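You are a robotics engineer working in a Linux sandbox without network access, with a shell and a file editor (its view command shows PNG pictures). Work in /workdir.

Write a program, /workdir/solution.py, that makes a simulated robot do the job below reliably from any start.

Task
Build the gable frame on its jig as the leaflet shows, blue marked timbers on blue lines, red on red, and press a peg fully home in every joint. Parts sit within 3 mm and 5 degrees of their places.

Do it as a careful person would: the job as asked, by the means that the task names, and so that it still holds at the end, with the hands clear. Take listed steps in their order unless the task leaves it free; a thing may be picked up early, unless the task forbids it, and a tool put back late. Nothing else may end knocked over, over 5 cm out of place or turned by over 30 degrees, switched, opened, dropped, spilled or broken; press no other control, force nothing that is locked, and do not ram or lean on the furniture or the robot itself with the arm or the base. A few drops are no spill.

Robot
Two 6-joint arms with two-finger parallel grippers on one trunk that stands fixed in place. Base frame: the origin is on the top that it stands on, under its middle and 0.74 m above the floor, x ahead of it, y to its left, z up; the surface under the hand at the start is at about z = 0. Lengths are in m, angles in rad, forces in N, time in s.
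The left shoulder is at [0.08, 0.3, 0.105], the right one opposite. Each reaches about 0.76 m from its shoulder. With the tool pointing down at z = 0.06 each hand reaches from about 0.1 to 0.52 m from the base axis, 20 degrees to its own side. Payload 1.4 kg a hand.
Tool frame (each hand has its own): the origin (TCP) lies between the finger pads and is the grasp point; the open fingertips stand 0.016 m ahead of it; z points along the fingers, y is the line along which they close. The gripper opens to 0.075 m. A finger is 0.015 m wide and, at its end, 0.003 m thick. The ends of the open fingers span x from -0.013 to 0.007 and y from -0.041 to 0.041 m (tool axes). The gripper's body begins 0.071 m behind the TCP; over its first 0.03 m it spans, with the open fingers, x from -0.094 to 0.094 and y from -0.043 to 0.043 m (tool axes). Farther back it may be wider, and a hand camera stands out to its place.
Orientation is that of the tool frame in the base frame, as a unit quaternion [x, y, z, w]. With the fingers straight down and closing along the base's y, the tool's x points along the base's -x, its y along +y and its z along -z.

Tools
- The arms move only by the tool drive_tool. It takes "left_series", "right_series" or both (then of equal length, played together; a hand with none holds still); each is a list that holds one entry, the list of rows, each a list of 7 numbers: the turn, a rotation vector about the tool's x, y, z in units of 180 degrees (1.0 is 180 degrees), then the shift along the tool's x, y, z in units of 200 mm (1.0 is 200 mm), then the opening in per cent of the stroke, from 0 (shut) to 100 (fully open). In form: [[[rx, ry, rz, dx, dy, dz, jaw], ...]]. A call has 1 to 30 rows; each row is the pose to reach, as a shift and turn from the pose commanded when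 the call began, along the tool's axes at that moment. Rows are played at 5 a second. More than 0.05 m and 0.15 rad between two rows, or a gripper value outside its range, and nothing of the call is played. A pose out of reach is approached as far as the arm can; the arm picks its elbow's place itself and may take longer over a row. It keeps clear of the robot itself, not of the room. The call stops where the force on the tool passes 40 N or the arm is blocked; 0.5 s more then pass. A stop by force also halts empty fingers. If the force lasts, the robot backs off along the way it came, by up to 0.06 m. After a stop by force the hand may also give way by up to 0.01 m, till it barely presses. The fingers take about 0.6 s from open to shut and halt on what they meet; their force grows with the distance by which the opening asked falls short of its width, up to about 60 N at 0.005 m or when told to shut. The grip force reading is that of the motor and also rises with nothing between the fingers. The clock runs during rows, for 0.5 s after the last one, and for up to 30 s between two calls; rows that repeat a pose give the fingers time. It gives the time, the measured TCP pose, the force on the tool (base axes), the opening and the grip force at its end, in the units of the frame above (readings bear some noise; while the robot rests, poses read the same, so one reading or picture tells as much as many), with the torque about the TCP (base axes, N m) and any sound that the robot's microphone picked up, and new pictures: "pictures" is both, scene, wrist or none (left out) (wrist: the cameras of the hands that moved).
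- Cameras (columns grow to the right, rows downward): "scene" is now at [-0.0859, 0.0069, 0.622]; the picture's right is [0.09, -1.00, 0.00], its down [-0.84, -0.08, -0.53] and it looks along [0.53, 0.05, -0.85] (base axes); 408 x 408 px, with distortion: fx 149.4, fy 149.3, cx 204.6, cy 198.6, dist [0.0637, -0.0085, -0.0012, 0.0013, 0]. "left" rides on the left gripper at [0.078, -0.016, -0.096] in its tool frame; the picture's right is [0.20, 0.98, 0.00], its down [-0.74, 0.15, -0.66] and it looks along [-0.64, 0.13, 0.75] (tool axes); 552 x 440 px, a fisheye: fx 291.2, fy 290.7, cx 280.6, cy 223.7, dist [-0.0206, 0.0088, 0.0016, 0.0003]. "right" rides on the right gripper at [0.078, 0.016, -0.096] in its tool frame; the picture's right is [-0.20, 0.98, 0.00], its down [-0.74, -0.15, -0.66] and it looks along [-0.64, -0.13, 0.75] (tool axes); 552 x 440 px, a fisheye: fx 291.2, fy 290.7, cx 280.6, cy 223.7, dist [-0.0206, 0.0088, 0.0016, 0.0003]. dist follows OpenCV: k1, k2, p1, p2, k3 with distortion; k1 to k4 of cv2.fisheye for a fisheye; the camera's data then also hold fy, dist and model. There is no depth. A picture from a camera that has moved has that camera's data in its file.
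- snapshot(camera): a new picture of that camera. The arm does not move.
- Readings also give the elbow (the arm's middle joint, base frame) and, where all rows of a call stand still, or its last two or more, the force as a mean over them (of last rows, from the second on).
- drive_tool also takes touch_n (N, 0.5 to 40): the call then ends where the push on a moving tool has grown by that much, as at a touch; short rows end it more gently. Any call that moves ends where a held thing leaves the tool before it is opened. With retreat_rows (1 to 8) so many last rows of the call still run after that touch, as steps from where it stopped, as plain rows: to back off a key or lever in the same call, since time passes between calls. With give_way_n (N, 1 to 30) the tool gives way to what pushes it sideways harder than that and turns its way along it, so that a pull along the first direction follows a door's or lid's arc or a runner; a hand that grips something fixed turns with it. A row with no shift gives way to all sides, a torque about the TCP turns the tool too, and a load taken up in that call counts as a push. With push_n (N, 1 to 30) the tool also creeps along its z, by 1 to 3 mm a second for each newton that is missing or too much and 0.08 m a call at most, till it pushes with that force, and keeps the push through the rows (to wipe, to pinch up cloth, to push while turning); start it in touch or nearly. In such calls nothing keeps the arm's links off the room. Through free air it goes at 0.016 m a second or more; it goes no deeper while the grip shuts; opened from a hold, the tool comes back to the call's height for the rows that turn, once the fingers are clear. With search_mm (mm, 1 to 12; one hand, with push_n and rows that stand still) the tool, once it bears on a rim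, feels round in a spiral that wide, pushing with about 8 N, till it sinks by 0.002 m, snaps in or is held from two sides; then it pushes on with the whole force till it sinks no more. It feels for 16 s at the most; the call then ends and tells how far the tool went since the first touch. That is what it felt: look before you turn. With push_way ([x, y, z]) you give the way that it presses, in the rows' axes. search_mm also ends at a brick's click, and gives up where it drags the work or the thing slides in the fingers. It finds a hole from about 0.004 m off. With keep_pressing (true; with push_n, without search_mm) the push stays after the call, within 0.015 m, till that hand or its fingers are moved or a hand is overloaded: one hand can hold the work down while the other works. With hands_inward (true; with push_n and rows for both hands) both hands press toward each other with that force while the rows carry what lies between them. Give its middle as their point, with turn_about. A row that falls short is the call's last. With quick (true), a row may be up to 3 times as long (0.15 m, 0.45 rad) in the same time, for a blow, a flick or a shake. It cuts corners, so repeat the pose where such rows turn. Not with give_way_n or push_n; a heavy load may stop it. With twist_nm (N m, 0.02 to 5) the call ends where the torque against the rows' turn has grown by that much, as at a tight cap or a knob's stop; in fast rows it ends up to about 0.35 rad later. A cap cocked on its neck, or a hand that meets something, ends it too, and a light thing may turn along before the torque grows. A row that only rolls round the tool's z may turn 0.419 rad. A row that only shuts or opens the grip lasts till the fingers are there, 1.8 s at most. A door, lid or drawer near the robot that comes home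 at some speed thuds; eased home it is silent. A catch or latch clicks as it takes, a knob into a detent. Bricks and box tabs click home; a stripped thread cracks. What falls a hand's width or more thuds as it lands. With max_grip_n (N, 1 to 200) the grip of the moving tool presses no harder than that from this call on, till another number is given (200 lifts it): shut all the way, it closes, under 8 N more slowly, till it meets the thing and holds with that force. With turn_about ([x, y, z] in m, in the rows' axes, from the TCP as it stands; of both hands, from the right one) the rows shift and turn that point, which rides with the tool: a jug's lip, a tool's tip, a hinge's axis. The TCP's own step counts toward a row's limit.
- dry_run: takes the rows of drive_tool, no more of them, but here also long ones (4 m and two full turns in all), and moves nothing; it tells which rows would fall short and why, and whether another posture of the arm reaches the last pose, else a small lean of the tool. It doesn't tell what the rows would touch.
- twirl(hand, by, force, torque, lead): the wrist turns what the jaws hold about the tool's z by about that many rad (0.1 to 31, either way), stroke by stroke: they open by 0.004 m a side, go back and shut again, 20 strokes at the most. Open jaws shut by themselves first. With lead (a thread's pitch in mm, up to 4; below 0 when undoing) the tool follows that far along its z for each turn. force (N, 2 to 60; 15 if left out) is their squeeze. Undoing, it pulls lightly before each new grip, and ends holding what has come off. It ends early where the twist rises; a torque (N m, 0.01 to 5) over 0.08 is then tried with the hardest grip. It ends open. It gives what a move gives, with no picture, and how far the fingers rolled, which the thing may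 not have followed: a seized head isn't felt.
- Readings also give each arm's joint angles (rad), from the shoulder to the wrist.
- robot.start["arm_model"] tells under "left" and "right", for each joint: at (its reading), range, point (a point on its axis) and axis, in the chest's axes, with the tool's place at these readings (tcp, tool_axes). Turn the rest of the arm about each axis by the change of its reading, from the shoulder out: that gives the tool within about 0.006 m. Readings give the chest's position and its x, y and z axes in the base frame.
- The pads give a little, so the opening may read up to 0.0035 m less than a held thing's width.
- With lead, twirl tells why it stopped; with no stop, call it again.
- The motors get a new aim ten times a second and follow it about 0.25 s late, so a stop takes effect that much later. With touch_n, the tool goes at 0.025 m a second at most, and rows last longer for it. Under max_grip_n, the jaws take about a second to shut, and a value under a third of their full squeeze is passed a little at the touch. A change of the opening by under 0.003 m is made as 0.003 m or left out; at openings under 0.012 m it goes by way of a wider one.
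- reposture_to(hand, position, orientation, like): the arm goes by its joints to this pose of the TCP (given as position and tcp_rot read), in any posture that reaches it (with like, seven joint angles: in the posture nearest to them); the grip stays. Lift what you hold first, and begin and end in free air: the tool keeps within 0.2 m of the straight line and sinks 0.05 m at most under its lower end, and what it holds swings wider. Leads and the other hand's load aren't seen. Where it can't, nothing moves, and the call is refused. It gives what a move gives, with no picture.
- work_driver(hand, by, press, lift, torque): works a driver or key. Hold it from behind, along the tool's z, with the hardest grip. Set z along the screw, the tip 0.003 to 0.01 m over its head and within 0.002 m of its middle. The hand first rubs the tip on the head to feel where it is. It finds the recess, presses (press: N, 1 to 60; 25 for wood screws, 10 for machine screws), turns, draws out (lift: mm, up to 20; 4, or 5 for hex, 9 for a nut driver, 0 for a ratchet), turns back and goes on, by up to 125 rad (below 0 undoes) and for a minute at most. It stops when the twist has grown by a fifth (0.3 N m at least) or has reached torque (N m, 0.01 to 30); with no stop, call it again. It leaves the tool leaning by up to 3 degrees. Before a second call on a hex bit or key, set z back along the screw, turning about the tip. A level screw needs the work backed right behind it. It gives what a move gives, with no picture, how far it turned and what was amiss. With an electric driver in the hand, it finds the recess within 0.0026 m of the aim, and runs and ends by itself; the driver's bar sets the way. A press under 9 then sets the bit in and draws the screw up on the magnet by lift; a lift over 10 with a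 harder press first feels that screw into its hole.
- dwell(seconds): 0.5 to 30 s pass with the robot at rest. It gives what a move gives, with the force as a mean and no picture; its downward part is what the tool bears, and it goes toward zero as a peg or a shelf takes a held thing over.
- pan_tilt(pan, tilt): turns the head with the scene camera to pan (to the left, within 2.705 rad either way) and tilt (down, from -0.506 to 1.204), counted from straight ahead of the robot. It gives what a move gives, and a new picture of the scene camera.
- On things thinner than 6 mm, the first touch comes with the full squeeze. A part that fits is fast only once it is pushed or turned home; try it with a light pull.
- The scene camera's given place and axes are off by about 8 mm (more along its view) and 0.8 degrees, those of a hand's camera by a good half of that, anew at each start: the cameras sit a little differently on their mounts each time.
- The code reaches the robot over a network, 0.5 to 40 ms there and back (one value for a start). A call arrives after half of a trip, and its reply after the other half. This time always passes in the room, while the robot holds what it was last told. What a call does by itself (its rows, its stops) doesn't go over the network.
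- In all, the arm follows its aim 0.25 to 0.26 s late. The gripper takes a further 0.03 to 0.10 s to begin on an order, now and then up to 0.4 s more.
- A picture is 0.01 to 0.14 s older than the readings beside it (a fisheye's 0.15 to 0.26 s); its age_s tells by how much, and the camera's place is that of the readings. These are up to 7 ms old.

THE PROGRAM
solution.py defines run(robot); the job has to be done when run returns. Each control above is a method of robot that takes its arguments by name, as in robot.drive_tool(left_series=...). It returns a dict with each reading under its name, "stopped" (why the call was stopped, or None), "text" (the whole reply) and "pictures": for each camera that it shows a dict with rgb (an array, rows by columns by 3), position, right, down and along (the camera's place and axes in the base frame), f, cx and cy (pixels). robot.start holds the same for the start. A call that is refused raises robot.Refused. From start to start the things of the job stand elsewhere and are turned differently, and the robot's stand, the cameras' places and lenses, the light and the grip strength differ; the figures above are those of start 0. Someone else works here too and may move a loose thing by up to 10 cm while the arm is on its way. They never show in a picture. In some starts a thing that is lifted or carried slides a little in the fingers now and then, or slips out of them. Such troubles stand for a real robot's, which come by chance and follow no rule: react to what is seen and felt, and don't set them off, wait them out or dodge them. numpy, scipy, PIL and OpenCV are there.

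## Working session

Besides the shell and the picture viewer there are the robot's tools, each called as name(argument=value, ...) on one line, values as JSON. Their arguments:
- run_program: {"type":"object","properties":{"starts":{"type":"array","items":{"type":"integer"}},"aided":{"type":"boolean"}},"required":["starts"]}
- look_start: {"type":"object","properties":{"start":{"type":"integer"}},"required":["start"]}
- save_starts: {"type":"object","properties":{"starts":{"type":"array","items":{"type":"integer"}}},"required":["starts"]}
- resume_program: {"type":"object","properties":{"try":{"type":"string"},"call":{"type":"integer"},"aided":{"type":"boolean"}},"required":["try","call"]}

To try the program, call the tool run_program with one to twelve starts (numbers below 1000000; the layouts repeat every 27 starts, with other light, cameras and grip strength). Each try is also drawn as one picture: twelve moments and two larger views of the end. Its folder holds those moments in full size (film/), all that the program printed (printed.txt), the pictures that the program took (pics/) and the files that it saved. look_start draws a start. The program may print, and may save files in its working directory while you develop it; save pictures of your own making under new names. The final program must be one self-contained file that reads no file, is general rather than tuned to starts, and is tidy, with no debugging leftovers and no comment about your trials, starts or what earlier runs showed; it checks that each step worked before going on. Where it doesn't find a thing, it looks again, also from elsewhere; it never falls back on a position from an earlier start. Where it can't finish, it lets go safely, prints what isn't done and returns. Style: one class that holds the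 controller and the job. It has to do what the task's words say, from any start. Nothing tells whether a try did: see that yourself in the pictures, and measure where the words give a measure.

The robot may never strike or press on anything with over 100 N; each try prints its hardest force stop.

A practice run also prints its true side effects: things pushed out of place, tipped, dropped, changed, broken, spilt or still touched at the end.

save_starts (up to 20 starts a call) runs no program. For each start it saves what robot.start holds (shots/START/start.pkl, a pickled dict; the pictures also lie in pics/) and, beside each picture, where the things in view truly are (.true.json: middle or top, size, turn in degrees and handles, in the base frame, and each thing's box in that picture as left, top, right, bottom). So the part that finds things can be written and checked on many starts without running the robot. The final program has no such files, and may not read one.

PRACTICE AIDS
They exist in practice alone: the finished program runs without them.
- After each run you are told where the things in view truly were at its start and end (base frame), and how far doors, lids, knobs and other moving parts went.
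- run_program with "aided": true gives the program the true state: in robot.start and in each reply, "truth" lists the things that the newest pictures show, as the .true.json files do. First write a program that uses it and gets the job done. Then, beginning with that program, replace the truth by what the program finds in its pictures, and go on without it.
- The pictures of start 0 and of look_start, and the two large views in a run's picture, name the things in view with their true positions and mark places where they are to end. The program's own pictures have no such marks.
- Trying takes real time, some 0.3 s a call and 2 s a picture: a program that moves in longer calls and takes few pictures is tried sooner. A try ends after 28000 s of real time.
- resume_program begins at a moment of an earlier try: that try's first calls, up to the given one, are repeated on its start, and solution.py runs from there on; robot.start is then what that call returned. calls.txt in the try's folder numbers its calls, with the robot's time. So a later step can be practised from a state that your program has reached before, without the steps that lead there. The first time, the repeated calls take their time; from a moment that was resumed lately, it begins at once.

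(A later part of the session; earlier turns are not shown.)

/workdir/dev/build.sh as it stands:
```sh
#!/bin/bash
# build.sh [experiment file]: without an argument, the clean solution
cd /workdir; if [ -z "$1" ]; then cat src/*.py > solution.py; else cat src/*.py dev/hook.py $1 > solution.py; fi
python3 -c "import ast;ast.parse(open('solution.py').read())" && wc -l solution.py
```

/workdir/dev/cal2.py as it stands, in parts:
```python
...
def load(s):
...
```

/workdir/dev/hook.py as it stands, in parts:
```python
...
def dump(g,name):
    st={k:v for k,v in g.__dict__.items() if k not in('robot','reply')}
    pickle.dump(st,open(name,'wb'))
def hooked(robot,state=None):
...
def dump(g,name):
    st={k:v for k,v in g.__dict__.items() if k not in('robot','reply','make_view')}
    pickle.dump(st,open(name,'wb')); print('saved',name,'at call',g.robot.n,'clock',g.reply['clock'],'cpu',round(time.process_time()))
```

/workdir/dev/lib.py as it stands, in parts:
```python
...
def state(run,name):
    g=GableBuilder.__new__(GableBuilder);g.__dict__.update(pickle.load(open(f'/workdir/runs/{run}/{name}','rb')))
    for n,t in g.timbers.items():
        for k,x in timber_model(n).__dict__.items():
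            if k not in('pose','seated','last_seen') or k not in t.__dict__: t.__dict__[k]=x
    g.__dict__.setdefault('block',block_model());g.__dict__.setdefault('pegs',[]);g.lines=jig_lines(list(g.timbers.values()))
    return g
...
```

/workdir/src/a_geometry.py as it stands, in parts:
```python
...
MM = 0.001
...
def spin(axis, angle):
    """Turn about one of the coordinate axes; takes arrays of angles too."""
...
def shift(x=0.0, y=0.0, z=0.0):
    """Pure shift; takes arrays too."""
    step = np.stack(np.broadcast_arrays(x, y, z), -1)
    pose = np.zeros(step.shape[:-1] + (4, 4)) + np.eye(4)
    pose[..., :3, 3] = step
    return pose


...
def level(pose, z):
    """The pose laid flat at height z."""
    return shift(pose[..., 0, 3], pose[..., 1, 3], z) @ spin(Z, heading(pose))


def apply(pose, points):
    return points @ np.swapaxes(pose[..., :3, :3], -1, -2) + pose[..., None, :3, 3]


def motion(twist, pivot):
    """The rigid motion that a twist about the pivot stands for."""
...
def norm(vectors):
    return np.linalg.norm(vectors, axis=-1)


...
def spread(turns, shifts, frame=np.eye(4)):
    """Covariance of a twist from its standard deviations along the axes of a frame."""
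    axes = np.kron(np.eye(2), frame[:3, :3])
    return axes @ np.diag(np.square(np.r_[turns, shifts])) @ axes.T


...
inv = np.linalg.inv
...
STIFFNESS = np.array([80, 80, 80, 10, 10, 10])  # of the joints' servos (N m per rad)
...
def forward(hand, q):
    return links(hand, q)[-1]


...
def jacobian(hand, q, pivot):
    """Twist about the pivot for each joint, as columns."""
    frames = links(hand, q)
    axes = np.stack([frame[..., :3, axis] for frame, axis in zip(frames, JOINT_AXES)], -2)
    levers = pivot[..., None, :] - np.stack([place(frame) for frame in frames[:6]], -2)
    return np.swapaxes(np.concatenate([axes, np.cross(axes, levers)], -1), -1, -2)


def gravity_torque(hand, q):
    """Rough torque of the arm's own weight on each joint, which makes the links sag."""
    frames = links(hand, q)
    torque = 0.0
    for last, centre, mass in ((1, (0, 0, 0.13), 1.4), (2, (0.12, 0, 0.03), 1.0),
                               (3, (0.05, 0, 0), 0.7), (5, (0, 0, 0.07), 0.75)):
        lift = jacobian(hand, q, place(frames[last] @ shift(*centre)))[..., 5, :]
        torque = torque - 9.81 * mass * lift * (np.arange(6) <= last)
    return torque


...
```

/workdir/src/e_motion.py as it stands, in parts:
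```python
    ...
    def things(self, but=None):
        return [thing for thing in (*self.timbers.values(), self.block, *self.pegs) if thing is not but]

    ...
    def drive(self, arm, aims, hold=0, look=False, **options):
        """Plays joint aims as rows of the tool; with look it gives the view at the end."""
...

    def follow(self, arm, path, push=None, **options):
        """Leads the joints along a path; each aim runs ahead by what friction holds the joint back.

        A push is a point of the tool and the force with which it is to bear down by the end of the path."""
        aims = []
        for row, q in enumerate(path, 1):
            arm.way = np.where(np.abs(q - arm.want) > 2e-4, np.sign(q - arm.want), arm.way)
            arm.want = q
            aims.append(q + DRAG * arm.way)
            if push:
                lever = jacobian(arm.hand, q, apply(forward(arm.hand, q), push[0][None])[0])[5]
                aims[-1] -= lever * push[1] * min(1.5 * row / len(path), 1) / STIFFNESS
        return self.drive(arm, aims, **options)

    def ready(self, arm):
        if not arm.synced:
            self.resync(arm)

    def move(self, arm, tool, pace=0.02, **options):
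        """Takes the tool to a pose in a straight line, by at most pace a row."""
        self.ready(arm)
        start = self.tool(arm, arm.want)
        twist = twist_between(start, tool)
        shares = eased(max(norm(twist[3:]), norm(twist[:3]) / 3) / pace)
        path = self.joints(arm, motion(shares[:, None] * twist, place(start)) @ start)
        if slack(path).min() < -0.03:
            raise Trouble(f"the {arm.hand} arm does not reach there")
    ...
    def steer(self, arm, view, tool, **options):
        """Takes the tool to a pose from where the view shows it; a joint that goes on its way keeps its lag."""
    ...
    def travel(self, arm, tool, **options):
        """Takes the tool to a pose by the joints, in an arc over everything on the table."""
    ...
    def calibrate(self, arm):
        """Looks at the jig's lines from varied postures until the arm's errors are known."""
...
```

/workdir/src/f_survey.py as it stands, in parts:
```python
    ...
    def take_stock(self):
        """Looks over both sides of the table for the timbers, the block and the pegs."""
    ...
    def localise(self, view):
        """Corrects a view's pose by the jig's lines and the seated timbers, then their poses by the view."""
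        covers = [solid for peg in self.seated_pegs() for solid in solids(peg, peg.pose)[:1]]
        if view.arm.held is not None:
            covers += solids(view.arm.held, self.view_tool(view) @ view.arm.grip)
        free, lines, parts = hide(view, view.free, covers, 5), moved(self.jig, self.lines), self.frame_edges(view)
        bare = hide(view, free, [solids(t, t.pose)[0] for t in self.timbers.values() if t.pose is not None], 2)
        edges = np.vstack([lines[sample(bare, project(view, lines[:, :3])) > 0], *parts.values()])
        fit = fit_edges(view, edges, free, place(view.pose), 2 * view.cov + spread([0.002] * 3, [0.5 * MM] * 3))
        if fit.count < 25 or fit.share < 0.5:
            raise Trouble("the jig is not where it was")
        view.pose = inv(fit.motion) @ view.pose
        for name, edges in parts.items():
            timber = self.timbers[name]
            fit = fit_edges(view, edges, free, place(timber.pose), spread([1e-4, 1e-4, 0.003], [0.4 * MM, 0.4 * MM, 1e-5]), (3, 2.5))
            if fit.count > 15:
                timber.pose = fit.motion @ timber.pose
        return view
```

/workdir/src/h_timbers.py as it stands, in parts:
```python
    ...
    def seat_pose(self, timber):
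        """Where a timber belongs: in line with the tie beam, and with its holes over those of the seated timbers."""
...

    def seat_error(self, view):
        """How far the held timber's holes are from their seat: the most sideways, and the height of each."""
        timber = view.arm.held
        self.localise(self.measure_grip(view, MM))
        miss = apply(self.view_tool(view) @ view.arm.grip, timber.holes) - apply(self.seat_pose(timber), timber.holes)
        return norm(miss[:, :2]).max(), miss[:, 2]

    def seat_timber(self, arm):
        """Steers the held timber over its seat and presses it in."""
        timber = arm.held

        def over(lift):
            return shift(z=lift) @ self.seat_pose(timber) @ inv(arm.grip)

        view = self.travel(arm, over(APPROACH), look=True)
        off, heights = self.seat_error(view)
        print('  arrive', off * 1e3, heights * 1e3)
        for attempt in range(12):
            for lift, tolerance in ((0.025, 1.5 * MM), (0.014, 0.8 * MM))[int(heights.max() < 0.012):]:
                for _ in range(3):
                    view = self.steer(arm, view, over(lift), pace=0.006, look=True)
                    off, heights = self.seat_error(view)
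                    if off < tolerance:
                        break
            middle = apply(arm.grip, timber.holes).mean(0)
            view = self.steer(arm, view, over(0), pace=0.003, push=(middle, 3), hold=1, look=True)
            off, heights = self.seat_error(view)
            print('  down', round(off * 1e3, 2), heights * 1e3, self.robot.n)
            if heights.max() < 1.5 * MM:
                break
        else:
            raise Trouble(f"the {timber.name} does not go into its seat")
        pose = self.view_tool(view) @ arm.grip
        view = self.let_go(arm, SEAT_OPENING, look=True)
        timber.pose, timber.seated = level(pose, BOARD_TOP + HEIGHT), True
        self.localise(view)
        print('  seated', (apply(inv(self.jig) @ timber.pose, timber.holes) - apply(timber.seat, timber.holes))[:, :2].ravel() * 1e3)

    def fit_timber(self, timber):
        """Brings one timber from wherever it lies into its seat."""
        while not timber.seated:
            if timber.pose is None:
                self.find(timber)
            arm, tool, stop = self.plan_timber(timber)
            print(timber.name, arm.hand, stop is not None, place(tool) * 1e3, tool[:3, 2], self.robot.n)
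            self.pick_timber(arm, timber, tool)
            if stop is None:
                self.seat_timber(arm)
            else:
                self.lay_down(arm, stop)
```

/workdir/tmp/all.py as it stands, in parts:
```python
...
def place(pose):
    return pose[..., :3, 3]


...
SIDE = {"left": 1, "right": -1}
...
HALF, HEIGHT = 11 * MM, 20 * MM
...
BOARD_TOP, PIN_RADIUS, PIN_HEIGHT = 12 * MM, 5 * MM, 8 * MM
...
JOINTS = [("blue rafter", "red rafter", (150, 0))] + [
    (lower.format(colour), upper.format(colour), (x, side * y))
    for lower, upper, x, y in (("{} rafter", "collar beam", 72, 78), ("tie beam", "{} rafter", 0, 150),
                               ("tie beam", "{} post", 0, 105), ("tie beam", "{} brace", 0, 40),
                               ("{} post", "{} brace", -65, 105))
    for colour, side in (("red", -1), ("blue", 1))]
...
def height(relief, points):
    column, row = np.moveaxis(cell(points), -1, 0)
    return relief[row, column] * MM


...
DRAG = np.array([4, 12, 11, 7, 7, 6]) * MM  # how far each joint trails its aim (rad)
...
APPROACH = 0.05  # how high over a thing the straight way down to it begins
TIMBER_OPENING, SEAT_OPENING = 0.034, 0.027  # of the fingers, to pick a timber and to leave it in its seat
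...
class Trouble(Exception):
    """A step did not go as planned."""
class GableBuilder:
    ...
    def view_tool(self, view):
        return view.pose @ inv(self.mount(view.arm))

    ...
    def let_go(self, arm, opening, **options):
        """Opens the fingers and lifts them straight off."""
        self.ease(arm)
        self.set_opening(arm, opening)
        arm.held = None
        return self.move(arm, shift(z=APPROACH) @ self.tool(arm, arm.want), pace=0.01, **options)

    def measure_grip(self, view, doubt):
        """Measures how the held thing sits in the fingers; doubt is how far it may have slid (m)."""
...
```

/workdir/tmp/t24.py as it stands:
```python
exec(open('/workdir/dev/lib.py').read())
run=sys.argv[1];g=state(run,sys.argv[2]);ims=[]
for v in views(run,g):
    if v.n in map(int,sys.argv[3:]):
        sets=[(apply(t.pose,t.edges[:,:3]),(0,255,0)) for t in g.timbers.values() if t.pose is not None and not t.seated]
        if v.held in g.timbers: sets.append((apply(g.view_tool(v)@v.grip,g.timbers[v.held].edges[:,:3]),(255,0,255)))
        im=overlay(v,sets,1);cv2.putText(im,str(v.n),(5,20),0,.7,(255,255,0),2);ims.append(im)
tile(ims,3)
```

resume_program(try="012_start0", call=116)

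```text
start 0: the program ran to its end; ended at 499 s after 72 calls; force stops 0; side effects: frame brace l is still touched; picture: runs/013_start0/film.png
truly, at the start (base frame, m): tie beam middle [0.402, 0.338, 0.01], turned 1.0 degrees; collar beam middle [0.293, 0.577, 0.01], turned -66.0 degrees; blue marked post middle [0.234, 0.447, 0.01], turned 0.0 degrees; blue marked brace middle [0.398, -0.404, 0.01], turned -6.0 degrees; blue marked rafter middle [0.437, -0.159, 0.01], turned 2.0 degrees; red marked post middle [0.397, -0.206, 0.01], turned -1.0 degrees; red marked brace middle [0.483, 0.461, 0.01], turned 1.0 degrees; red marked rafter middle [0.374, 0.398, 0.01], turned 1.0 degrees; oak peg middle [0.229, -0.351, 0.007], turned 133.0 degrees; oak peg middle [0.182, 0.027, 0.007], turned 62.0 degrees; oak peg middle [0.345, -0.253, 0.007], turned 35.0 degrees; oak peg middle [0.417, -0.257, 0.007], turned -13.0 degrees; oak peg middle [0.207, -0.117, 0.011], turned 170.0 degrees; oak peg middle [0.628, -0.206, 0.007], turned -38.0 degrees; oak peg middle [0.285, -0.402, 0.007], turned 139.0 degrees; oak peg middle [0.512, -0.256, 0.007], turned -92.0 degrees
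truly, at the end (base frame, m): tie beam middle [0.368, 0.081, 0.022], turned -90.0 degrees; collar beam middle [0.293, 0.577, 0.01], turned -66.0 degrees; blue marked post middle [0.305, 0.186, 0.022], turned 0.0 degrees; blue marked brace middle [0.334, 0.154, 0.037], turned -45.0 degrees; blue marked rafter middle [0.437, -0.159, 0.01], turned 2.0 degrees; red marked post middle [0.306, -0.025, 0.022], turned 1.0 degrees; red marked brace middle [0.483, 0.461, 0.01], turned 1.0 degrees; red marked rafter middle [0.374, 0.398, 0.01], turned 1.0 degrees; oak peg middle [0.229, -0.351, 0.007], turned 133.0 degrees; oak peg middle [0.182, 0.027, 0.007], turned 62.0 degrees; oak peg middle [0.345, -0.253, 0.007], turned 35.0 degrees; oak peg middle [0.417, -0.257, 0.007], turned -13.0 degrees; oak peg middle [0.207, -0.117, 0.011], turned 170.0 degrees; oak peg middle [0.628, -0.206, 0.007], turned -38.0 degrees; oak peg middle [0.285, -0.402, 0.007], turned 139.0 degrees; oak peg middle [0.512, -0.256, 0.007], turned -92.0 degrees
arrive [[-1.4, -2.7, 49.2], [-1.4, -2.5, 49.3]] 1
0 down [[-0.9, -0.4, 3.1], [-0.9, -0.1, 2.8]] 4
1 down [[-1.6, -0.9, 9.2], [-1.6, -0.4, 9.6]] 6
   spiral1 [[-0.8, -1.0, 3.8], [-0.8, 0.0, 4.8]] 8
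2 down [[-2.2, -0.9, 9.2], [-2.2, -1.0, 10.2]] 12
   spiral2 [[-0.6, -0.7, 3.2], [-0.6, 0.1, 4.9]] 14
3 down [[0.5, -0.7, 0.7], [0.5, 0.4, 1.4]] 18
4 down [[-1.5, -0.5, 9.3], [-1.5, -0.7, 9.5]] 20
   spiral1 [[-2.1, -0.6, 9.1], [-2.1, -0.9, 9.7]] 22
5 down [[-0.7, -0.2, 9.6], [-0.7, -0.0, 10.0]] 27
   spiral2 [[-0.9, -1.1, 1.4], [-0.8, 0.4, 1.9]] 29
6 down [[-0.9, -0.9, 7.2], [-0.8, 0.0, 8.5]] 33
['the left tool went since the first touch: [0.0002, -0.0007, -0.001]']
   builtin [[0.8, -1.1, -0.0], [0.8, 0.4, -1.3]] 35
7 down [[-0.9, -0.4, 7.5], [-0.9, -0.6, 9.6]] 41
   spiral1 [[1.5, -0.6, 5.0], [1.5, 0.1, 6.4]] 43
8 down [[-1.3, -0.6, 8.6], [-1.3, -0.4, 9.7]] 47
   spiral2 [[0.0, -1.1, 1.5], [0.0, 0.5, 0.6]] 49
9 down [[-3.1, -0.8, 9.6], [-3.1, -0.3, 10.5]] 54
['the left tool went since the first touch: [0.0, -0.0002, -0.0012]']
   builtin [[-3.1, -1.1, 9.2], [-3.1, -0.6, 11.1]] 56
10 down [[-1.9, -0.8, 9.4], [-1.9, -0.4, 9.6]] 61
   spiral1 [[-0.8, -1.1, 0.9], [-0.8, 0.0, 0.9]] 63
11 down [[-0.5, -0.9, 8.5], [-0.5, -0.8, 9.8]] 68
   spiral2 [[-0.9, -1.2, 3.2], [-0.9, 0.1, 3.6]] 70
```

```bash
cd /workdir
python3 - <<'E'
p='src/e_motion.py';s=open(p).read()
a=s.index("    def follow(");b=s.index("    def ready(")
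s=s[:a]+'''    def follow(self, arm, path, push=None, **options):
        """Leads the joints along a path; each aim runs ahead by what friction holds the joint back.

        A push is a point of the tool and the force with which it is to bear down by the end of the path."""
        aims = []
        for row, q in enumerate(path, 1):
            arm.way = np.where(np.abs(q - arm.want) > 2e-4, np.sign(q - arm.want), arm.way)
            arm.want = q
            aims.append(q + DRAG * arm.way)
            if push:
                aims[-1] += strain(arm.hand, q, push[0], [0, 0, -push[1] * min(1.5 * row / len(path), 1)])
        return self.drive(arm, aims, **options)

    def wiggle(self, arm, point, rocking, sideways, down, **options):
        """Bears down on a point of the tool while a sideways force circles, and rocks with the leading side low.

        Rocking maps a level axis to the turn about it."""
        self.ready(arm)
        rows, tool = np.arange(1, 30), self.tool(arm, arm.q)
        ways = spin(Z, rows * np.pi / 3)[:, :3, 0] * np.sin(rows * np.pi / 29)[:, None]**0.6
        turns = motion(np.c_[np.cross([0, 0, 1], ways) @ rocking, 0 * ways], apply(tool, point[None])[0])
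        aims = self.joints(arm, turns @ tool) + strain(arm.hand, arm.q, point, sideways * ways - (0, 0, down))
        arm.want, arm.way = arm.q, np.zeros(6)
        return self.drive(arm, np.where(np.isnan(aims), arm.q, aims), **options)

'''+s[b:]
open(p,'w').write(s)
p='src/a_geometry.py';s=open(p).read()
s=s.replace('''def gravity_torque(''','''def strain(hand, q, point, force):
    """How far the aims must lie beyond the joints for a point of the tool to press with this force."""
    return force @ jacobian(hand, q, apply(forward(hand, q), point[None])[0])[3:] / STIFFNESS


def gravity_torque(''')
open(p,'w').write(s)
p='src/f_survey.py';s=open(p).read()
s=s.replace("spread([1e-4, 1e-4, 0.003], [0.4 * MM, 0.4 * MM, 1e-5]), (3, 2.5))","spread([1e-4, 1e-4, 0.006], [0.7 * MM, 0.7 * MM, 1e-5]), (6, 3, 2.5))")
open(p,'w').write(s)
p='src/h_timbers.py';s=open(p).read()
a=s.index("    def seat_error(");b=s.index("    def fit_timber(")
s=s[:a]+'''    def seat_error(self, view):
        """Adds to the view how far the held timber's holes are from their seat, sideways and in height."""
        timber = view.arm.held
        self.localise(self.measure_grip(view, MM))
        miss = apply(self.view_tool(view) @ view.arm.grip, timber.holes) - apply(self.seat_pose(timber), timber.holes)
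        view.off, view.high = norm(miss[:, :2]).max(), miss[:, 2].max()
        print('    ', self.robot.n, ((miss @ self.seat_pose(timber)[:3, :3])[[0, -1]] * 1e3).round(1).tolist())
        return view

    def hover(self, view, lift, tolerance, tries=1, **options):
        """Steers the held timber to a height over its seat, and again while it is too far off."""
        arm = view.arm
        for _ in range(tries):
            goal = shift(z=lift) @ self.seat_pose(arm.held) @ inv(arm.grip)
            view = self.seat_error(self.steer(arm, view, goal, pace=0.005, look=True, **options))
            if view.off < tolerance:
                break
        return view

    def seat_timber(self, arm):
        """Steers the held timber over its seat, works it into the notches and trues it up."""
        timber = arm.held
        view = self.seat_error(self.travel(arm, shift(z=APPROACH) @ self.seat_pose(timber) @ inv(arm.grip), look=True))
        joints = timber.holes[[self.timbers[name].seated for name in timber.mates]]
        joints = joints if len(joints) else timber.holes
        axes = self.seat_pose(timber)[:3, :3]
        rocking = axes @ np.diag([0.06, min(0.04, 4 * MM / (np.ptp(timber.holes[:, 0]) + MM)), 0]) @ axes.T
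        for attempt in range(10):
            point = apply(arm.grip, joints).mean(0)
            if view.high > 0.013:
                view = self.hover(view, 0.025, 1.8 * MM, 3)
            if view.high > 0.006:
                view = self.hover(self.hover(view, 0.014, 1.2 * MM, 3), 0.002, 0, push=(point, 1))
            if 2 * MM < view.high < 0.013:
                print('    wiggle')
                view = self.seat_error(self.wiggle(arm, point, rocking, 2.5 + 0.5 * min(attempt, 4), 4, look=True))
            if view.high < 0.006:
                if view.off > 0.9 * MM:
                    view = self.hover(view, 0.003, 0.7 * MM, 4)
                if view.high > 1.2 * MM:
                    view = self.hover(view, 0, 0, push=(point, 2 + attempt))
                if view.high < 1.5 * MM and view.off < (1.1 + 0.1 * attempt) * MM:
                    break
        else:
            raise Trouble(f"the {timber.name} does not go into its seat")
        pose = self.view_tool(view) @ arm.grip
        view = self.let_go(arm, SEAT_OPENING, look=True)
        timber.pose, timber.seated = level(pose, BOARD_TOP + HEIGHT), True
        self.localise(view)
        print('  seated', {k: round(float(norm(v[:2])) * 1e3, 1) for k, v in self.offsets().items()})

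    def offsets(self):
        """For each joint of two seated timbers, the step from the lower hole to the upper one."""
        def hole(name, mate):
            timber = self.timbers[name]
            return apply(timber.pose, timber.holes)[timber.mates.index(mate)]

        return {i: hole(upper, lower) - hole(lower, upper) for i, (lower, upper, _) in enumerate(JOINTS)
                if self.timbers[lower].seated and self.timbers[upper].seated}

'''+s[b:]
open(p,'w').write(s)
E
cat > dev/x3.py <<'E'
def run(robot):
    g=hooked(robot)
    try:
        for arm in g.arms: g.calibrate(arm)
        g.take_stock(); print([t.name for t in g.things() if t.pose is None],[round(float(p.score),2) for p in g.pegs]); dump(g,'survey.pkl')
        for i,t in enumerate(g.timbers.values()):
            for k in range(3):
                try: g.fit_timber(t); break
                except Trouble as e:
                    print('TROUBLE',e,g.robot.n); dump(g,'trouble.pkl')
                    if any(a.held for a in g.arms) or k==2: raise
            dump(g,f't{i}.pkl')
    except Trouble as e: pass
    open('log.txt','w').write(''.join(LOG)); realprint(''.join(l for l in LOG if 'TROUBLE' in l or '!' in l or '~' in l), g.robot.n)
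E
cat >> dev/hook.py <<'E'
import builtins, io
LOG=[]; realprint=builtins.print
def print(*a,**k):
    b=io.StringIO(); realprint(*a,file=b,**k); LOG.append(b.getvalue()); open('log.txt','a').write(b.getvalue())
E
dev/build.sh dev/x3.py
```

```text
1523 solution.py
```

run_program(starts=[0,3,5,7])

```text
start 0: the program ran to its end; ended at 208 s after 61 calls; force stops 0; side effects: none; picture: runs/014_start0/film.png
truly, at the start (base frame, m): tie beam middle [0.402, 0.338, 0.01], turned 1.0 degrees; collar beam middle [0.293, 0.577, 0.01], turned -66.0 degrees; blue marked post middle [0.234, 0.447, 0.01], turned 0.0 degrees; blue marked brace middle [0.398, -0.404, 0.01], turned -6.0 degrees; blue marked rafter middle [0.437, -0.159, 0.01], turned 2.0 degrees; red marked post middle [0.397, -0.206, 0.01], turned -1.0 degrees; red marked brace middle [0.483, 0.461, 0.01], turned 1.0 degrees; red marked rafter middle [0.374, 0.398, 0.01], turned 1.0 degrees; oak peg middle [0.229, -0.351, 0.007], turned 133.0 degrees; oak peg middle [0.182, 0.027, 0.007], turned 62.0 degrees; oak peg middle [0.345, -0.253, 0.007], turned 35.0 degrees; oak peg middle [0.417, -0.257, 0.007], turned -13.0 degrees; oak peg middle [0.207, -0.117, 0.011], turned 170.0 degrees; oak peg middle [0.628, -0.206, 0.007], turned -38.0 degrees; oak peg middle [0.285, -0.402, 0.007], turned 139.0 degrees; oak peg middle [0.512, -0.256, 0.007], turned -92.0 degrees
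truly, at the end (base frame, m): tie beam middle [0.369, 0.08, 0.022], turned -90.0 degrees; collar beam middle [0.293, 0.577, 0.01], turned -66.0 degrees; blue marked post middle [0.234, 0.447, 0.01], turned 0.0 degrees; blue marked brace middle [0.398, -0.404, 0.01], turned -6.0 degrees; blue marked rafter middle [0.437, -0.159, 0.01], turned 2.0 degrees; red marked post middle [0.397, -0.206, 0.01], turned -1.0 degrees; oak peg middle [0.229, -0.351, 0.007], turned 133.0 degrees; oak peg middle [0.182, 0.027, 0.007], turned 62.0 degrees; oak peg middle [0.345, -0.253, 0.007], turned 35.0 degrees; oak peg middle [0.417, -0.257, 0.007], turned -13.0 degrees; oak peg middle [0.207, -0.117, 0.011], turned 170.0 degrees; oak peg middle [0.628, -0.206, 0.007], turned -38.0 degrees; oak peg middle [0.285, -0.402, 0.007], turned 139.0 degrees; oak peg middle [0.512, -0.256, 0.007], turned -92.0 degrees; oak peg middle [0.22, -0.218, 0.007], turned -28.0 degrees; oak peg middle [0.159, -0.093, 0.007], turned -16.0 degrees
TROUBLE no grip suits the blue post 61
TROUBLE no grip suits the blue post 61
TROUBLE no grip suits the blue post 61
 61

start 3: the program ran to its end; ended at 365 s after 135 calls; force stops 0; side effects: frame rafter l is still touched; picture: runs/014_start3/film.png
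truly, at the start (base frame, m): tie beam middle [0.345, 0.332, 0.01], turned -4.0 degrees; collar beam middle [0.248, 0.523, 0.01], turned 18.0 degrees; blue marked post middle [0.257, 0.433, 0.01], turned -2.0 degrees; blue marked brace middle [0.201, -0.225, 0.01], turned -4.0 degrees; blue marked rafter middle [0.337, -0.17, 0.01], turned -5.0 degrees; red marked post middle [0.415, -0.225, 0.01], turned 0.0 degrees; red marked brace middle [0.581, 0.41, 0.01], turned 0.0 degrees; red marked rafter middle [0.313, 0.386, 0.01], turned 2.0 degrees; oak peg middle [0.336, -0.397, 0.007], turned 64.0 degrees; oak peg middle [0.522, -0.224, 0.007], turned -114.0 degrees; oak peg middle [0.456, -0.409, 0.007], turned -143.0 degrees; oak peg middle [0.544, -0.174, 0.007], turned -171.0 degrees; oak peg middle [0.405, -0.256, 0.006], turned 30.0 degrees; oak peg middle [0.533, -0.053, 0.006], turned -20.0 degrees; oak peg middle [0.237, -0.426, 0.007], turned -132.0 degrees; oak peg middle [0.449, -0.287, 0.007], turned 134.0 degrees
truly, at the end (base frame, m): tie beam middle [0.318, 0.08, 0.022], turned -90.0 degrees; collar beam middle [0.248, 0.523, 0.01], turned 18.0 degrees; blue marked post middle [0.256, 0.185, 0.022], turned 0.0 degrees; blue marked brace middle [0.286, 0.152, 0.022], turned -45.0 degrees; blue marked rafter middle [0.335, -0.169, 0.057], turned -5.0 degrees; red marked post middle [0.255, -0.025, 0.022], turned 0.0 degrees; red marked brace middle [0.285, 0.008, 0.022], turned 44.0 degrees; red marked rafter middle [0.313, 0.386, 0.01], turned 2.0 degrees; oak peg middle [0.336, -0.397, 0.007], turned 64.0 degrees; oak peg middle [0.522, -0.224, 0.007], turned -114.0 degrees; oak peg middle [0.456, -0.409, 0.007], turned -143.0 degrees;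 oak peg middle [0.544, -0.174, 0.007], turned -171.0 degrees; oak peg middle [0.405, -0.256, 0.006], turned 30.0 degrees; oak peg middle [0.533, -0.053, 0.006], turned -20.0 degrees; oak peg middle [0.237, -0.426, 0.007], turned -132.0 degrees; oak peg middle [0.449, -0.287, 0.007], turned 134.0 degrees
TROUBLE the blue rafter is not to be seen in the fingers 135
 135

start 5: the program ran to its end; ended at 258 s after 81 calls; force stops 0; side effects: none; picture: runs/014_start5/film.png
truly, at the start (base frame, m): tie beam middle [0.366, 0.273, 0.01], turned -1.0 degrees; collar beam middle [0.296, 0.436, 0.01], turned -4.0 degrees; blue marked post middle [0.459, 0.533, 0.01], turned -26.0 degrees; blue marked brace middle [0.286, -0.284, 0.01], turned 1.0 degrees; blue marked rafter middle [0.369, -0.23, 0.01], turned -1.0 degrees; red marked post middle [0.465, -0.275, 0.01], turned 0.0 degrees; red marked brace middle [0.575, 0.394, 0.01], turned -13.0 degrees; red marked rafter middle [0.354, 0.33, 0.01], turned -4.0 degrees; oak peg middle [0.636, -0.271, 0.007], turned 82.0 degrees; oak peg middle [0.168, -0.408, 0.007], turned -118.0 degrees; oak peg middle [0.158, -0.304, 0.007], turned 76.0 degrees; oak peg middle [0.169, -0.21, 0.007], turned -67.0 degrees; oak peg middle [0.117, -0.051, 0.007], turned -73.0 degrees; oak peg middle [0.47, -0.444, 0.007], turned 47.0 degrees; oak peg middle [0.441, -0.187, 0.007], turned -168.0 degrees; oak peg middle [0.348, -0.483, 0.007], turned -123.0 degrees
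truly, at the end (base frame, m): tie beam middle [0.369, 0.031, 0.022], turned -90.0 degrees; collar beam middle [0.296, 0.436, 0.01], turned -4.0 degrees; blue marked post middle [0.306, 0.136, 0.022], turned 0.0 degrees; blue marked brace middle [0.286, -0.284, 0.01], turned 1.0 degrees; blue marked rafter middle [0.369, -0.23, 0.01], turned -1.0 degrees; red marked post middle [0.465, -0.275, 0.01], turned 0.0 degrees; red marked brace middle [0.575, 0.394, 0.01], turned -13.0 degrees; red marked rafter middle [0.354, 0.33, 0.01], turned -4.0 degrees; oak peg middle [0.636, -0.271, 0.007], turned 82.0 degrees; oak peg middle [0.168, -0.408, 0.007], turned -118.0 degrees; oak peg middle [0.158, -0.304, 0.007], turned 76.0 degrees; oak peg middle [0.169, -0.21, 0.007], turned -67.0 degrees; oak peg middle [0.117, -0.051, 0.007], turned -73.0 degrees; oak peg middle [0.47, -0.444, 0.007], turned 47.0 degrees; oak peg middle [0.441, -0.187, 0.007], turned -168.0 degrees; oak peg middle [0.348, -0.483, 0.007], turned -123.0 degrees
TROUBLE no grip suits the red post 81
TROUBLE no grip suits the red post 81
TROUBLE no grip suits the red post 81
 81

start 7: the program ran to its end; ended at 186 s after 50 calls; force stops 0; side effects: none; picture: runs/014_start7/film.png
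truly, at the start (base frame, m): tie beam middle [0.388, 0.344, 0.01], turned -1.0 degrees; collar beam middle [0.289, 0.502, 0.01], turned -2.0 degrees; blue marked post middle [0.375, 0.584, 0.01], turned -18.0 degrees; blue marked brace middle [0.285, -0.225, 0.01], turned 0.0 degrees; blue marked rafter middle [0.308, -0.18, 0.01], turned -3.0 degrees; red marked post middle [0.578, -0.252, 0.01], turned 25.0 degrees; red marked brace middle [0.471, 0.442, 0.01], turned -1.0 degrees; red marked rafter middle [0.385, 0.388, 0.01], turned 1.0 degrees; oak peg middle [0.12, -0.141, 0.007], turned 103.0 degrees; oak peg middle [0.3, -0.264, 0.007], turned -19.0 degrees; oak peg middle [0.446, -0.404, 0.007], turned -148.0 degrees; oak peg middle [0.415, -0.132, 0.012], turned -70.0 degrees; oak peg middle [0.347, -0.135, 0.012], turned -99.0 degrees; oak peg middle [0.492, -0.143, 0.006], turned -99.0 degrees; oak peg middle [0.563, -0.146, 0.006], turned 126.0 degrees; oak peg middle [0.474, -0.214, 0.007], turned -54.0 degrees
truly, at the end (base frame, m): tie beam middle [0.389, 0.346, 0.01], turned -1.0 degrees; collar beam middle [0.289, 0.502, 0.01], turned -2.0 degrees; blue marked post middle [0.375, 0.584, 0.01], turned -18.0 degrees; blue marked brace middle [0.285, -0.225, 0.01], turned 0.0 degrees; blue marked rafter middle [0.308, -0.18, 0.01], turned -3.0 degrees; red marked post middle [0.578, -0.252, 0.01], turned 25.0 degrees; red marked brace middle [0.471, 0.442, 0.01], turned -1.0 degrees; red marked rafter middle [0.385, 0.388, 0.01], turned 1.0 degrees; oak peg middle [0.12, -0.141, 0.007], turned 103.0 degrees; oak peg middle [0.3, -0.264, 0.007], turned -19.0 degrees; oak peg middle [0.446, -0.404, 0.007], turned -148.0 degrees; oak peg middle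 [0.168, -0.418, 0.007], turned -169.0 degrees; oak peg middle [0.415, -0.132, 0.012], turned -70.0 degrees; oak peg middle [0.347, -0.135, 0.012], turned -99.0 degrees; oak peg middle [0.492, -0.143, 0.006], turned -99.0 degrees; oak peg middle [0.563, -0.146, 0.006], turned 126.0 degrees
   ! 50 drive_tool stopped in row 6 (left hand): the held thing left the tool; the commanded pose is now the measured one []
TROUBLE the left arm stopped short (stopped in row 6 (left hand): the held thing left the tool; the commanded pose is now the measured one) 50
 50
```

```bash
cd /workdir && for s in 0 5 7; do echo == $s; grep -v '^  *[0-9]' runs/014_start$s/log.txt | cut -c1-170 | head -12; done; echo; cut -c1-150 runs/014_start3/log.txt; cat > tmp/t26.py <<'E'
exec(open('/workdir/dev/lib.py').read())
for run in sys.argv[1:]:
  for name in ('survey.pkl','trouble.pkl'):
    g=state(run,name)
    print(run,name,[(t.name,None if t.pose is None else (place(t.pose)*1e3).round().astype(int).tolist()) for t in g.things() if t.name!='peg'],len(g.pegs))
E
python3 tmp/t26.py 014_start0 014_start5
```

```text
== 0
[] [0.95, 0.95, 0.95, 0.94, 0.91, 0.83, 0.83, 0.82, 0.79, 0.77, 0.77, 0.55]
saved survey.pkl at call 45 clock 157.6 cpu 42
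tie beam left False [ 3.38  -0.     1.717] [-0.149  0.    -0.989] 45
  seated {}
saved t0.pkl at call 61 clock 208.3 cpu 50
TROUBLE no grip suits the blue post 61
saved trouble.pkl at call 61 clock 208.3 cpu 56
TROUBLE no grip suits the blue post 61
saved trouble.pkl at call 61 clock 208.3 cpu 62
TROUBLE no grip suits the blue post 61
saved trouble.pkl at call 61 clock 208.3 cpu 67
== 5
[] [0.96, 0.93, 0.87, 0.86, 0.86, 0.84, 0.83, 0.82, 0.77, 0.74, 0.69]
saved survey.pkl at call 45 clock 170.5 cpu 43
tie beam left False [ 5.684 -0.     2.059] [-0.296  0.    -0.955] 45
  seated {}
saved t0.pkl at call 61 clock 215.9 cpu 49
blue post left False [17.918  0.     2.017] [ 0.435  0.    -0.9  ] 61
  seated {6: 0.9}
saved t1.pkl at call 81 clock 257.5 cpu 55
TROUBLE no grip suits the red post 81
saved trouble.pkl at call 81 clock 257.5 cpu 63
TROUBLE no grip suits the red post 81
saved trouble.pkl at call 81 clock 257.5 cpu 69
== 7
[] [0.94, 0.93, 0.92, 0.91, 0.89, 0.87, 0.86, 0.85, 0.82, 0.82, 0.78]
saved survey.pkl at call 45 clock 164.1 cpu 41
tie beam left False [ 3.38  -0.     1.717] [-0.149  0.    -0.989] 45
   ! 50 drive_tool stopped in row 6 (left hand): the held thing left the tool; the commanded pose is now the measured one []
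TROUBLE the left arm stopped short (stopped in row 6 (left hand): the held thing left the tool; the commanded pose is now the measured one) 50
saved trouble.pkl at call 50 clock 186.2 cpu 42

[] [0.9, 0.9, 0.89, 0.87, 0.87, 0.86, 0.8, 0.77, 0.74, 0.73, 0.66]
saved survey.pkl at call 45 clock 166.5 cpu 47
tie beam left False [ 3.38  -0.     1.717] [-0.149  0.    -0.989] 45
     51 [[0.5, -3.0, 45.2], [0.5, -0.9, 45.7]]
     52 [[2.3, 2.7, 22.3], [2.3, 2.2, 23.6]]
     53 [[0.4, 0.4, 23.7], [0.4, 0.7, 24.4]]
     54 [[0.7, 2.4, 10.0], [0.7, 1.6, 11.2]]
     55 [[1.1, 2.1, 9.1], [1.1, 2.5, 10.7]]
     56 [[-0.4, -0.1, 16.0], [-0.4, -1.1, 15.5]]
     57 [[0.7, 0.4, -0.4], [0.7, 0.3, 0.2]]
  seated {}
saved t0.pkl at call 60 clock 208.1 cpu 49
blue post left False [22.398  0.     1.717] [ 0.149  0.    -0.989] 60
     66 [[3.9, 1.3, 52.8], [4.0, 0.9, 52.4]]
     67 [[-0.4, -1.4, 23.0], [-0.5, -1.4, 23.4]]
     68 [[-1.1, -1.0, 13.5], [-1.2, -0.8, 14.0]]
     69 [[-0.5, -0.1, 11.8], [-0.5, -0.0, 12.0]]
     70 [[-1.5, -0.1, 0.0], [-1.6, -0.0, 0.4]]
     71 [[-0.9, -0.1, 1.8], [-0.9, -0.6, 2.0]]
     72 [[-0.1, -0.2, 3.1], [-0.1, -0.2, 2.9]]
     73 [[-1.1, -0.5, 0.1], [-1.1, -0.4, 0.5]]
     74 [[-0.5, -0.6, 3.6], [-0.5, -0.5, 3.4]]
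     75 [[-0.2, -0.6, 4.0], [-0.1, -0.3, 3.9]]
     76 [[-1.2, -0.4, 0.0], [-1.3, -0.5, 0.5]]
     77 [[-0.1, -0.2, 3.1], [-0.1, -0.3, 3.2]]
     78 [[-1.2, -0.1, 0.0], [-1.2, -0.2, 0.3]]
  seated {6: 1.2}
saved t1.pkl at call 81 clock 244.3 cpu 52
red post right False [22.398  0.     1.717] [ 0.149  0.    -0.989] 81
     88 [[-1.7, -1.2, 47.2], [-1.8, -1.3, 47.8]]
     89 [[-1.5, 0.1, 22.1], [-1.5, -0.2, 22.4]]
     90 [[-0.6, 0.6, 14.1], [-0.6, 0.2, 14.2]]
     91 [[-1.1, -0.2, 1.9], [-1.1, -0.4, 2.3]]
    wiggle
     92 [[-3.7, 0.3, 0.1], [-3.8, 0.1, 0.8]]
     93 [[0.1, -0.1, 2.1], [0.2, -0.4, 2.0]]
     94 [[-0.5, -0.1, 0.0], [-0.5, -0.0, 0.1]]
  seated {5: 0.6, 6: 2.1}
saved t2.pkl at call 97 clock 279.5 cpu 54
blue brace right False [-1.394  0.     6.581] [-0.296  0.    -0.955] 97
     103 [[4.5, 0.1, 50.5], [4.5, 0.5, 50.1]]
     104 [[-1.3, -2.8, 21.6], [-1.3, -2.4, 21.1]]
     105 [[-3.2, 5.5, 31.4], [-3.2, 5.0, 31.8]]
     106 [[0.5, -3.6, 21.8], [0.5, -3.8, 21.9]]
     107 [[1.0, 0.2, 15.8], [1.0, 0.7, 15.6]]
     108 [[0.4, -0.0, 13.2], [0.4, -0.4, 13.2]]
     109 [[0.2, -0.2, -0.6], [0.2, 0.1, -1.4]]
  seated {5: 1.4, 6: 1.6, 8: 0.6, 10: 0.5}
saved t3.pkl at call 112 clock 309.7 cpu 57
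red brace left False [-7.86   0.     4.972] [ 0.435  0.    -0.9  ] 112
     119 [[1.8, -1.2, 47.8], [1.8, -1.9, 48.2]]
     120 [[-0.5, 1.7, 21.8], [-0.5, 2.2, 21.4]]
     121 [[-1.9, 0.0, 24.2], [-1.9, 0.3, 24.3]]
     122 [[-1.4, 0.1, 24.3], [-1.4, 0.4, 24.3]]
     123 [[1.3, 2.1, 10.7], [1.3, 2.0, 10.5]]
     124 [[1.6, -0.8, 14.1], [1.6, -0.8, 13.2]]
     125 [[-0.4, 0.2, 14.4], [-0.3, 0.2, 15.0]]
     126 [[-0.1, 1.4, 9.8], [-0.1, 1.6, 9.4]]
    wiggle
     127 [[0.7, 0.4, -0.0], [0.7, -0.2, 0.2]]
  seated {5: 1.8, 6: 1.1, 7: 0.5, 8: 0.9, 9: 0.9, 10: 0.2}
saved t4.pkl at call 130 clock 353.3 cpu 60
blue rafter left False [-22.527   1.439   3.371] [ 0.435 -0.108 -0.894] 130
TROUBLE the blue rafter is not to be seen in the fingers 135
saved trouble.pkl at call 135 clock 364.6 cpu 63
014_start0 survey.pkl [('tie beam', [386, 345, 19]), ('blue post', [446, -153, 20]), ('red post', [391, -201, 20]), ('blue brace', [397, -397, 20]), ('red brace', [464, 467, 20]), ('blue rafter', [431, -152, 20]), ('red rafter', [374, -201, 20]), ('collar beam', [273, 581, 20]), ('peg block', [371, -304, 27])] 12
014_start0 trouble.pkl [('tie beam', [358, 85, 32]), ('blue post', [446, -153, 20]), ('red post', [391, -201, 20]), ('blue brace', [397, -397, 20]), ('red brace', [464, 467, 20]), ('blue rafter', [431, -152, 20]), ('red rafter', [374, -201, 20]), ('collar beam', [273, 581, 20]), ('peg block', [371, -304, 27])] 12
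014_start5 survey.pkl [('tie beam', [372, 265, 19]), ('blue post', [473, 525, 21]), ('red post', [457, -286, 20]), ('blue brace', [278, -289, 20]), ('red brace', [585, 381, 21]), ('blue rafter', [361, -237, 20]), ('red rafter', [440, -285, 20]), ('collar beam', [307, 431, 21]), ('peg block', [365, -368, 26])] 11
014_start5 trouble.pkl [('tie beam', [369, 25, 32]), ('blue post', [309, 131, 32]), ('red post', [457, -286, 20]), ('blue brace', [278, -289, 20]), ('red brace', [585, 381, 21]), ('blue rafter', [361, -237, 20]), ('red rafter', [440, -285, 20]), ('collar beam', [307, 431, 21]), ('peg block', [365, -368, 26])] 11
```

```bash
cd /workdir && cat > tmp/t27.py <<'E'
exec(open('/workdir/dev/lib.py').read())
R=[]
for run in sys.argv[1:]:
    prev=None
    for f in sorted(glob.glob(f'/workdir/runs/{run}/v/*.pkl')):
        d=pickle.load(open(f,'rb'))
        if prev is not None and prev['n']==d['n']-1 and prev['hand']==d['hand'] and 'wiggle' not in d['who']:
            low=d['held'] and (forward(d['hand'],d['q'])[2,3]<0.045)
            if not low: R.append((run,d['hand'],'travel' in d['who'],d['aim']-prev['aim'],d['q']-prev['q'],d['aim']-d['q'],gravity_torque(d['hand'],d['q']),d['held']))
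        prev=d
for run in sys.argv[1:]:
  for h in SIDE:
    S=[r for r in R if r[0]==run and r[1]==h]
    o=f'{run[4:]} {h[0]} n={len(S)} '
    for j in range(6):
        for sg in (1,-1):
            L=[r[5][j]*1e3 for r in S if r[4][j]*sg>0.006 and r[3][j]*sg>0 and not r[2]]
            o+=(f'{np.median(L):4.0f}±{np.std(L):1.0f}' if len(L)>1 else '   -  ')
        o+=' |'
    print(o)
for j in range(6):
    for trav in (0,1):
        S=[r for r in R if abs(r[4][j])>0.006 and r[3][j]*r[4][j]>0 and r[2]==trav and (r[5][j]*r[4][j]>0 or not trav)]
        s=np.sign([r[4][j] for r in S]);G=np.array([r[6][j] for r in S]);L=np.array([r[5][j]*1e3 for r in S]);sm=np.exp(-np.abs([r[4][j] for r in S])/.02)
        A=np.c_[s,s*np.abs(G),np.ones(len(S)),s*sm];c=np.linalg.lstsq(A,L,rcond=None)[0];print(j,trav,len(S),c.round(1),'G',np.abs(G).mean().round(1),'res',np.std(L-A@c).round(1))
E
python3 tmp/t27.py 014_start0 014_start3 014_start5 014_start7 011_start0 013_start0
```

```text
start0 l n=27    -     -   |  11±1   -   |  -1±5  -9±2 |   2±1  -3±3 |   -     -   |   -     -   |
start0 r n=19    -     -   |   -     -   |   -     -   |   -     -   |   -     -   |   -     -   |
start3 l n=43    7±2  -5±1 |   8±4 -15±1 |   7±6  -9±0 |   5±2  -8±5 |   -    -5±1 |   4±4  -3±1 |
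start3 r n=31    -     -   |   5±2   -   |   8±4   -   |   -   -10±4 |   -     -   |  -1±0  -3±2 |
start5 l n=32    2±1  -0±1 |   7±4   -   |   6±5 -24±2 |  10±2  -9±4 |   4±1  -5±1 |   2±1   1±0 |
start5 r n=19    -     -   |   -     -   |   -     -   |   -     -   |   -     -   |   -     -   |
start7 l n=20    -     -   |   -     -   |   -     -   |   -     -   |   -     -   |   -     -   |
start7 r n=19    -     -   |   -     -   |   -     -   |   -     -   |   -     -   |   -     -   |
start0 l n=24    3±2   -   |   7±2 -13±6 |   7±9 -11±4 |   6±3  -4±7 |   -    -4±3 |   2±2   -   |
start0 r n=0    -     -   |   -     -   |   -     -   |   -     -   |   -     -   |   -     -   |
start0 l n=29    4±1  -2±1 |  15±8 -13±2 |  11±8 -13±3 |   7±2  -8±5 |   5±3  -6±3 |   4±3  -6±3 |
start0 r n=0    -     -   |   -     -   |   -     -   |   -     -   |   -     -   |   -     -   |
0 0 23 [ 5.1  0.   0.6 -2.3] G 0.0 res 2.2
0 1 162 [ 5.   0.  -0.2 -9.7] G 0.0 res 2.5
1 0 57 [ 4.2  0.1 -0.9 15. ] G 6.5 res 5.0
1 1 159 [ 3.2  1.1 -1.4 -6.4] G 7.6 res 4.7
2 0 81 [5.8 0.2 0.3 9.7] G 4.9 res 7.2
2 1 143 [-18.    5.9  -1.9  -6.2] G 4.9 res 6.6
3 0 82 [ 6.   2.6 -1.3  0. ] G 0.3 res 5.2
3 1 128 [ 5.8  7.9  1.1 -7.1] G 0.2 res 7.3
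4 0 30 [ 5.1 -2.4  0.1  1.3] G 0.1 res 2.4
4 1 150 [ 6.  16.4  0.1 -5. ] G 0.0 res 2.4
5 0 37 [ 4.4  0.  -0.8 -1.1] G 0.0 res 3.5
5 1 152 [ 6.7 -0.  -0.1 -8.7] G 0.0 res 3.0
```

```bash
cd /workdir && python3 tmp/t24.py 014_start3 t4.pkl 105 127 130 131 132 135
```

```text
(no output)
```

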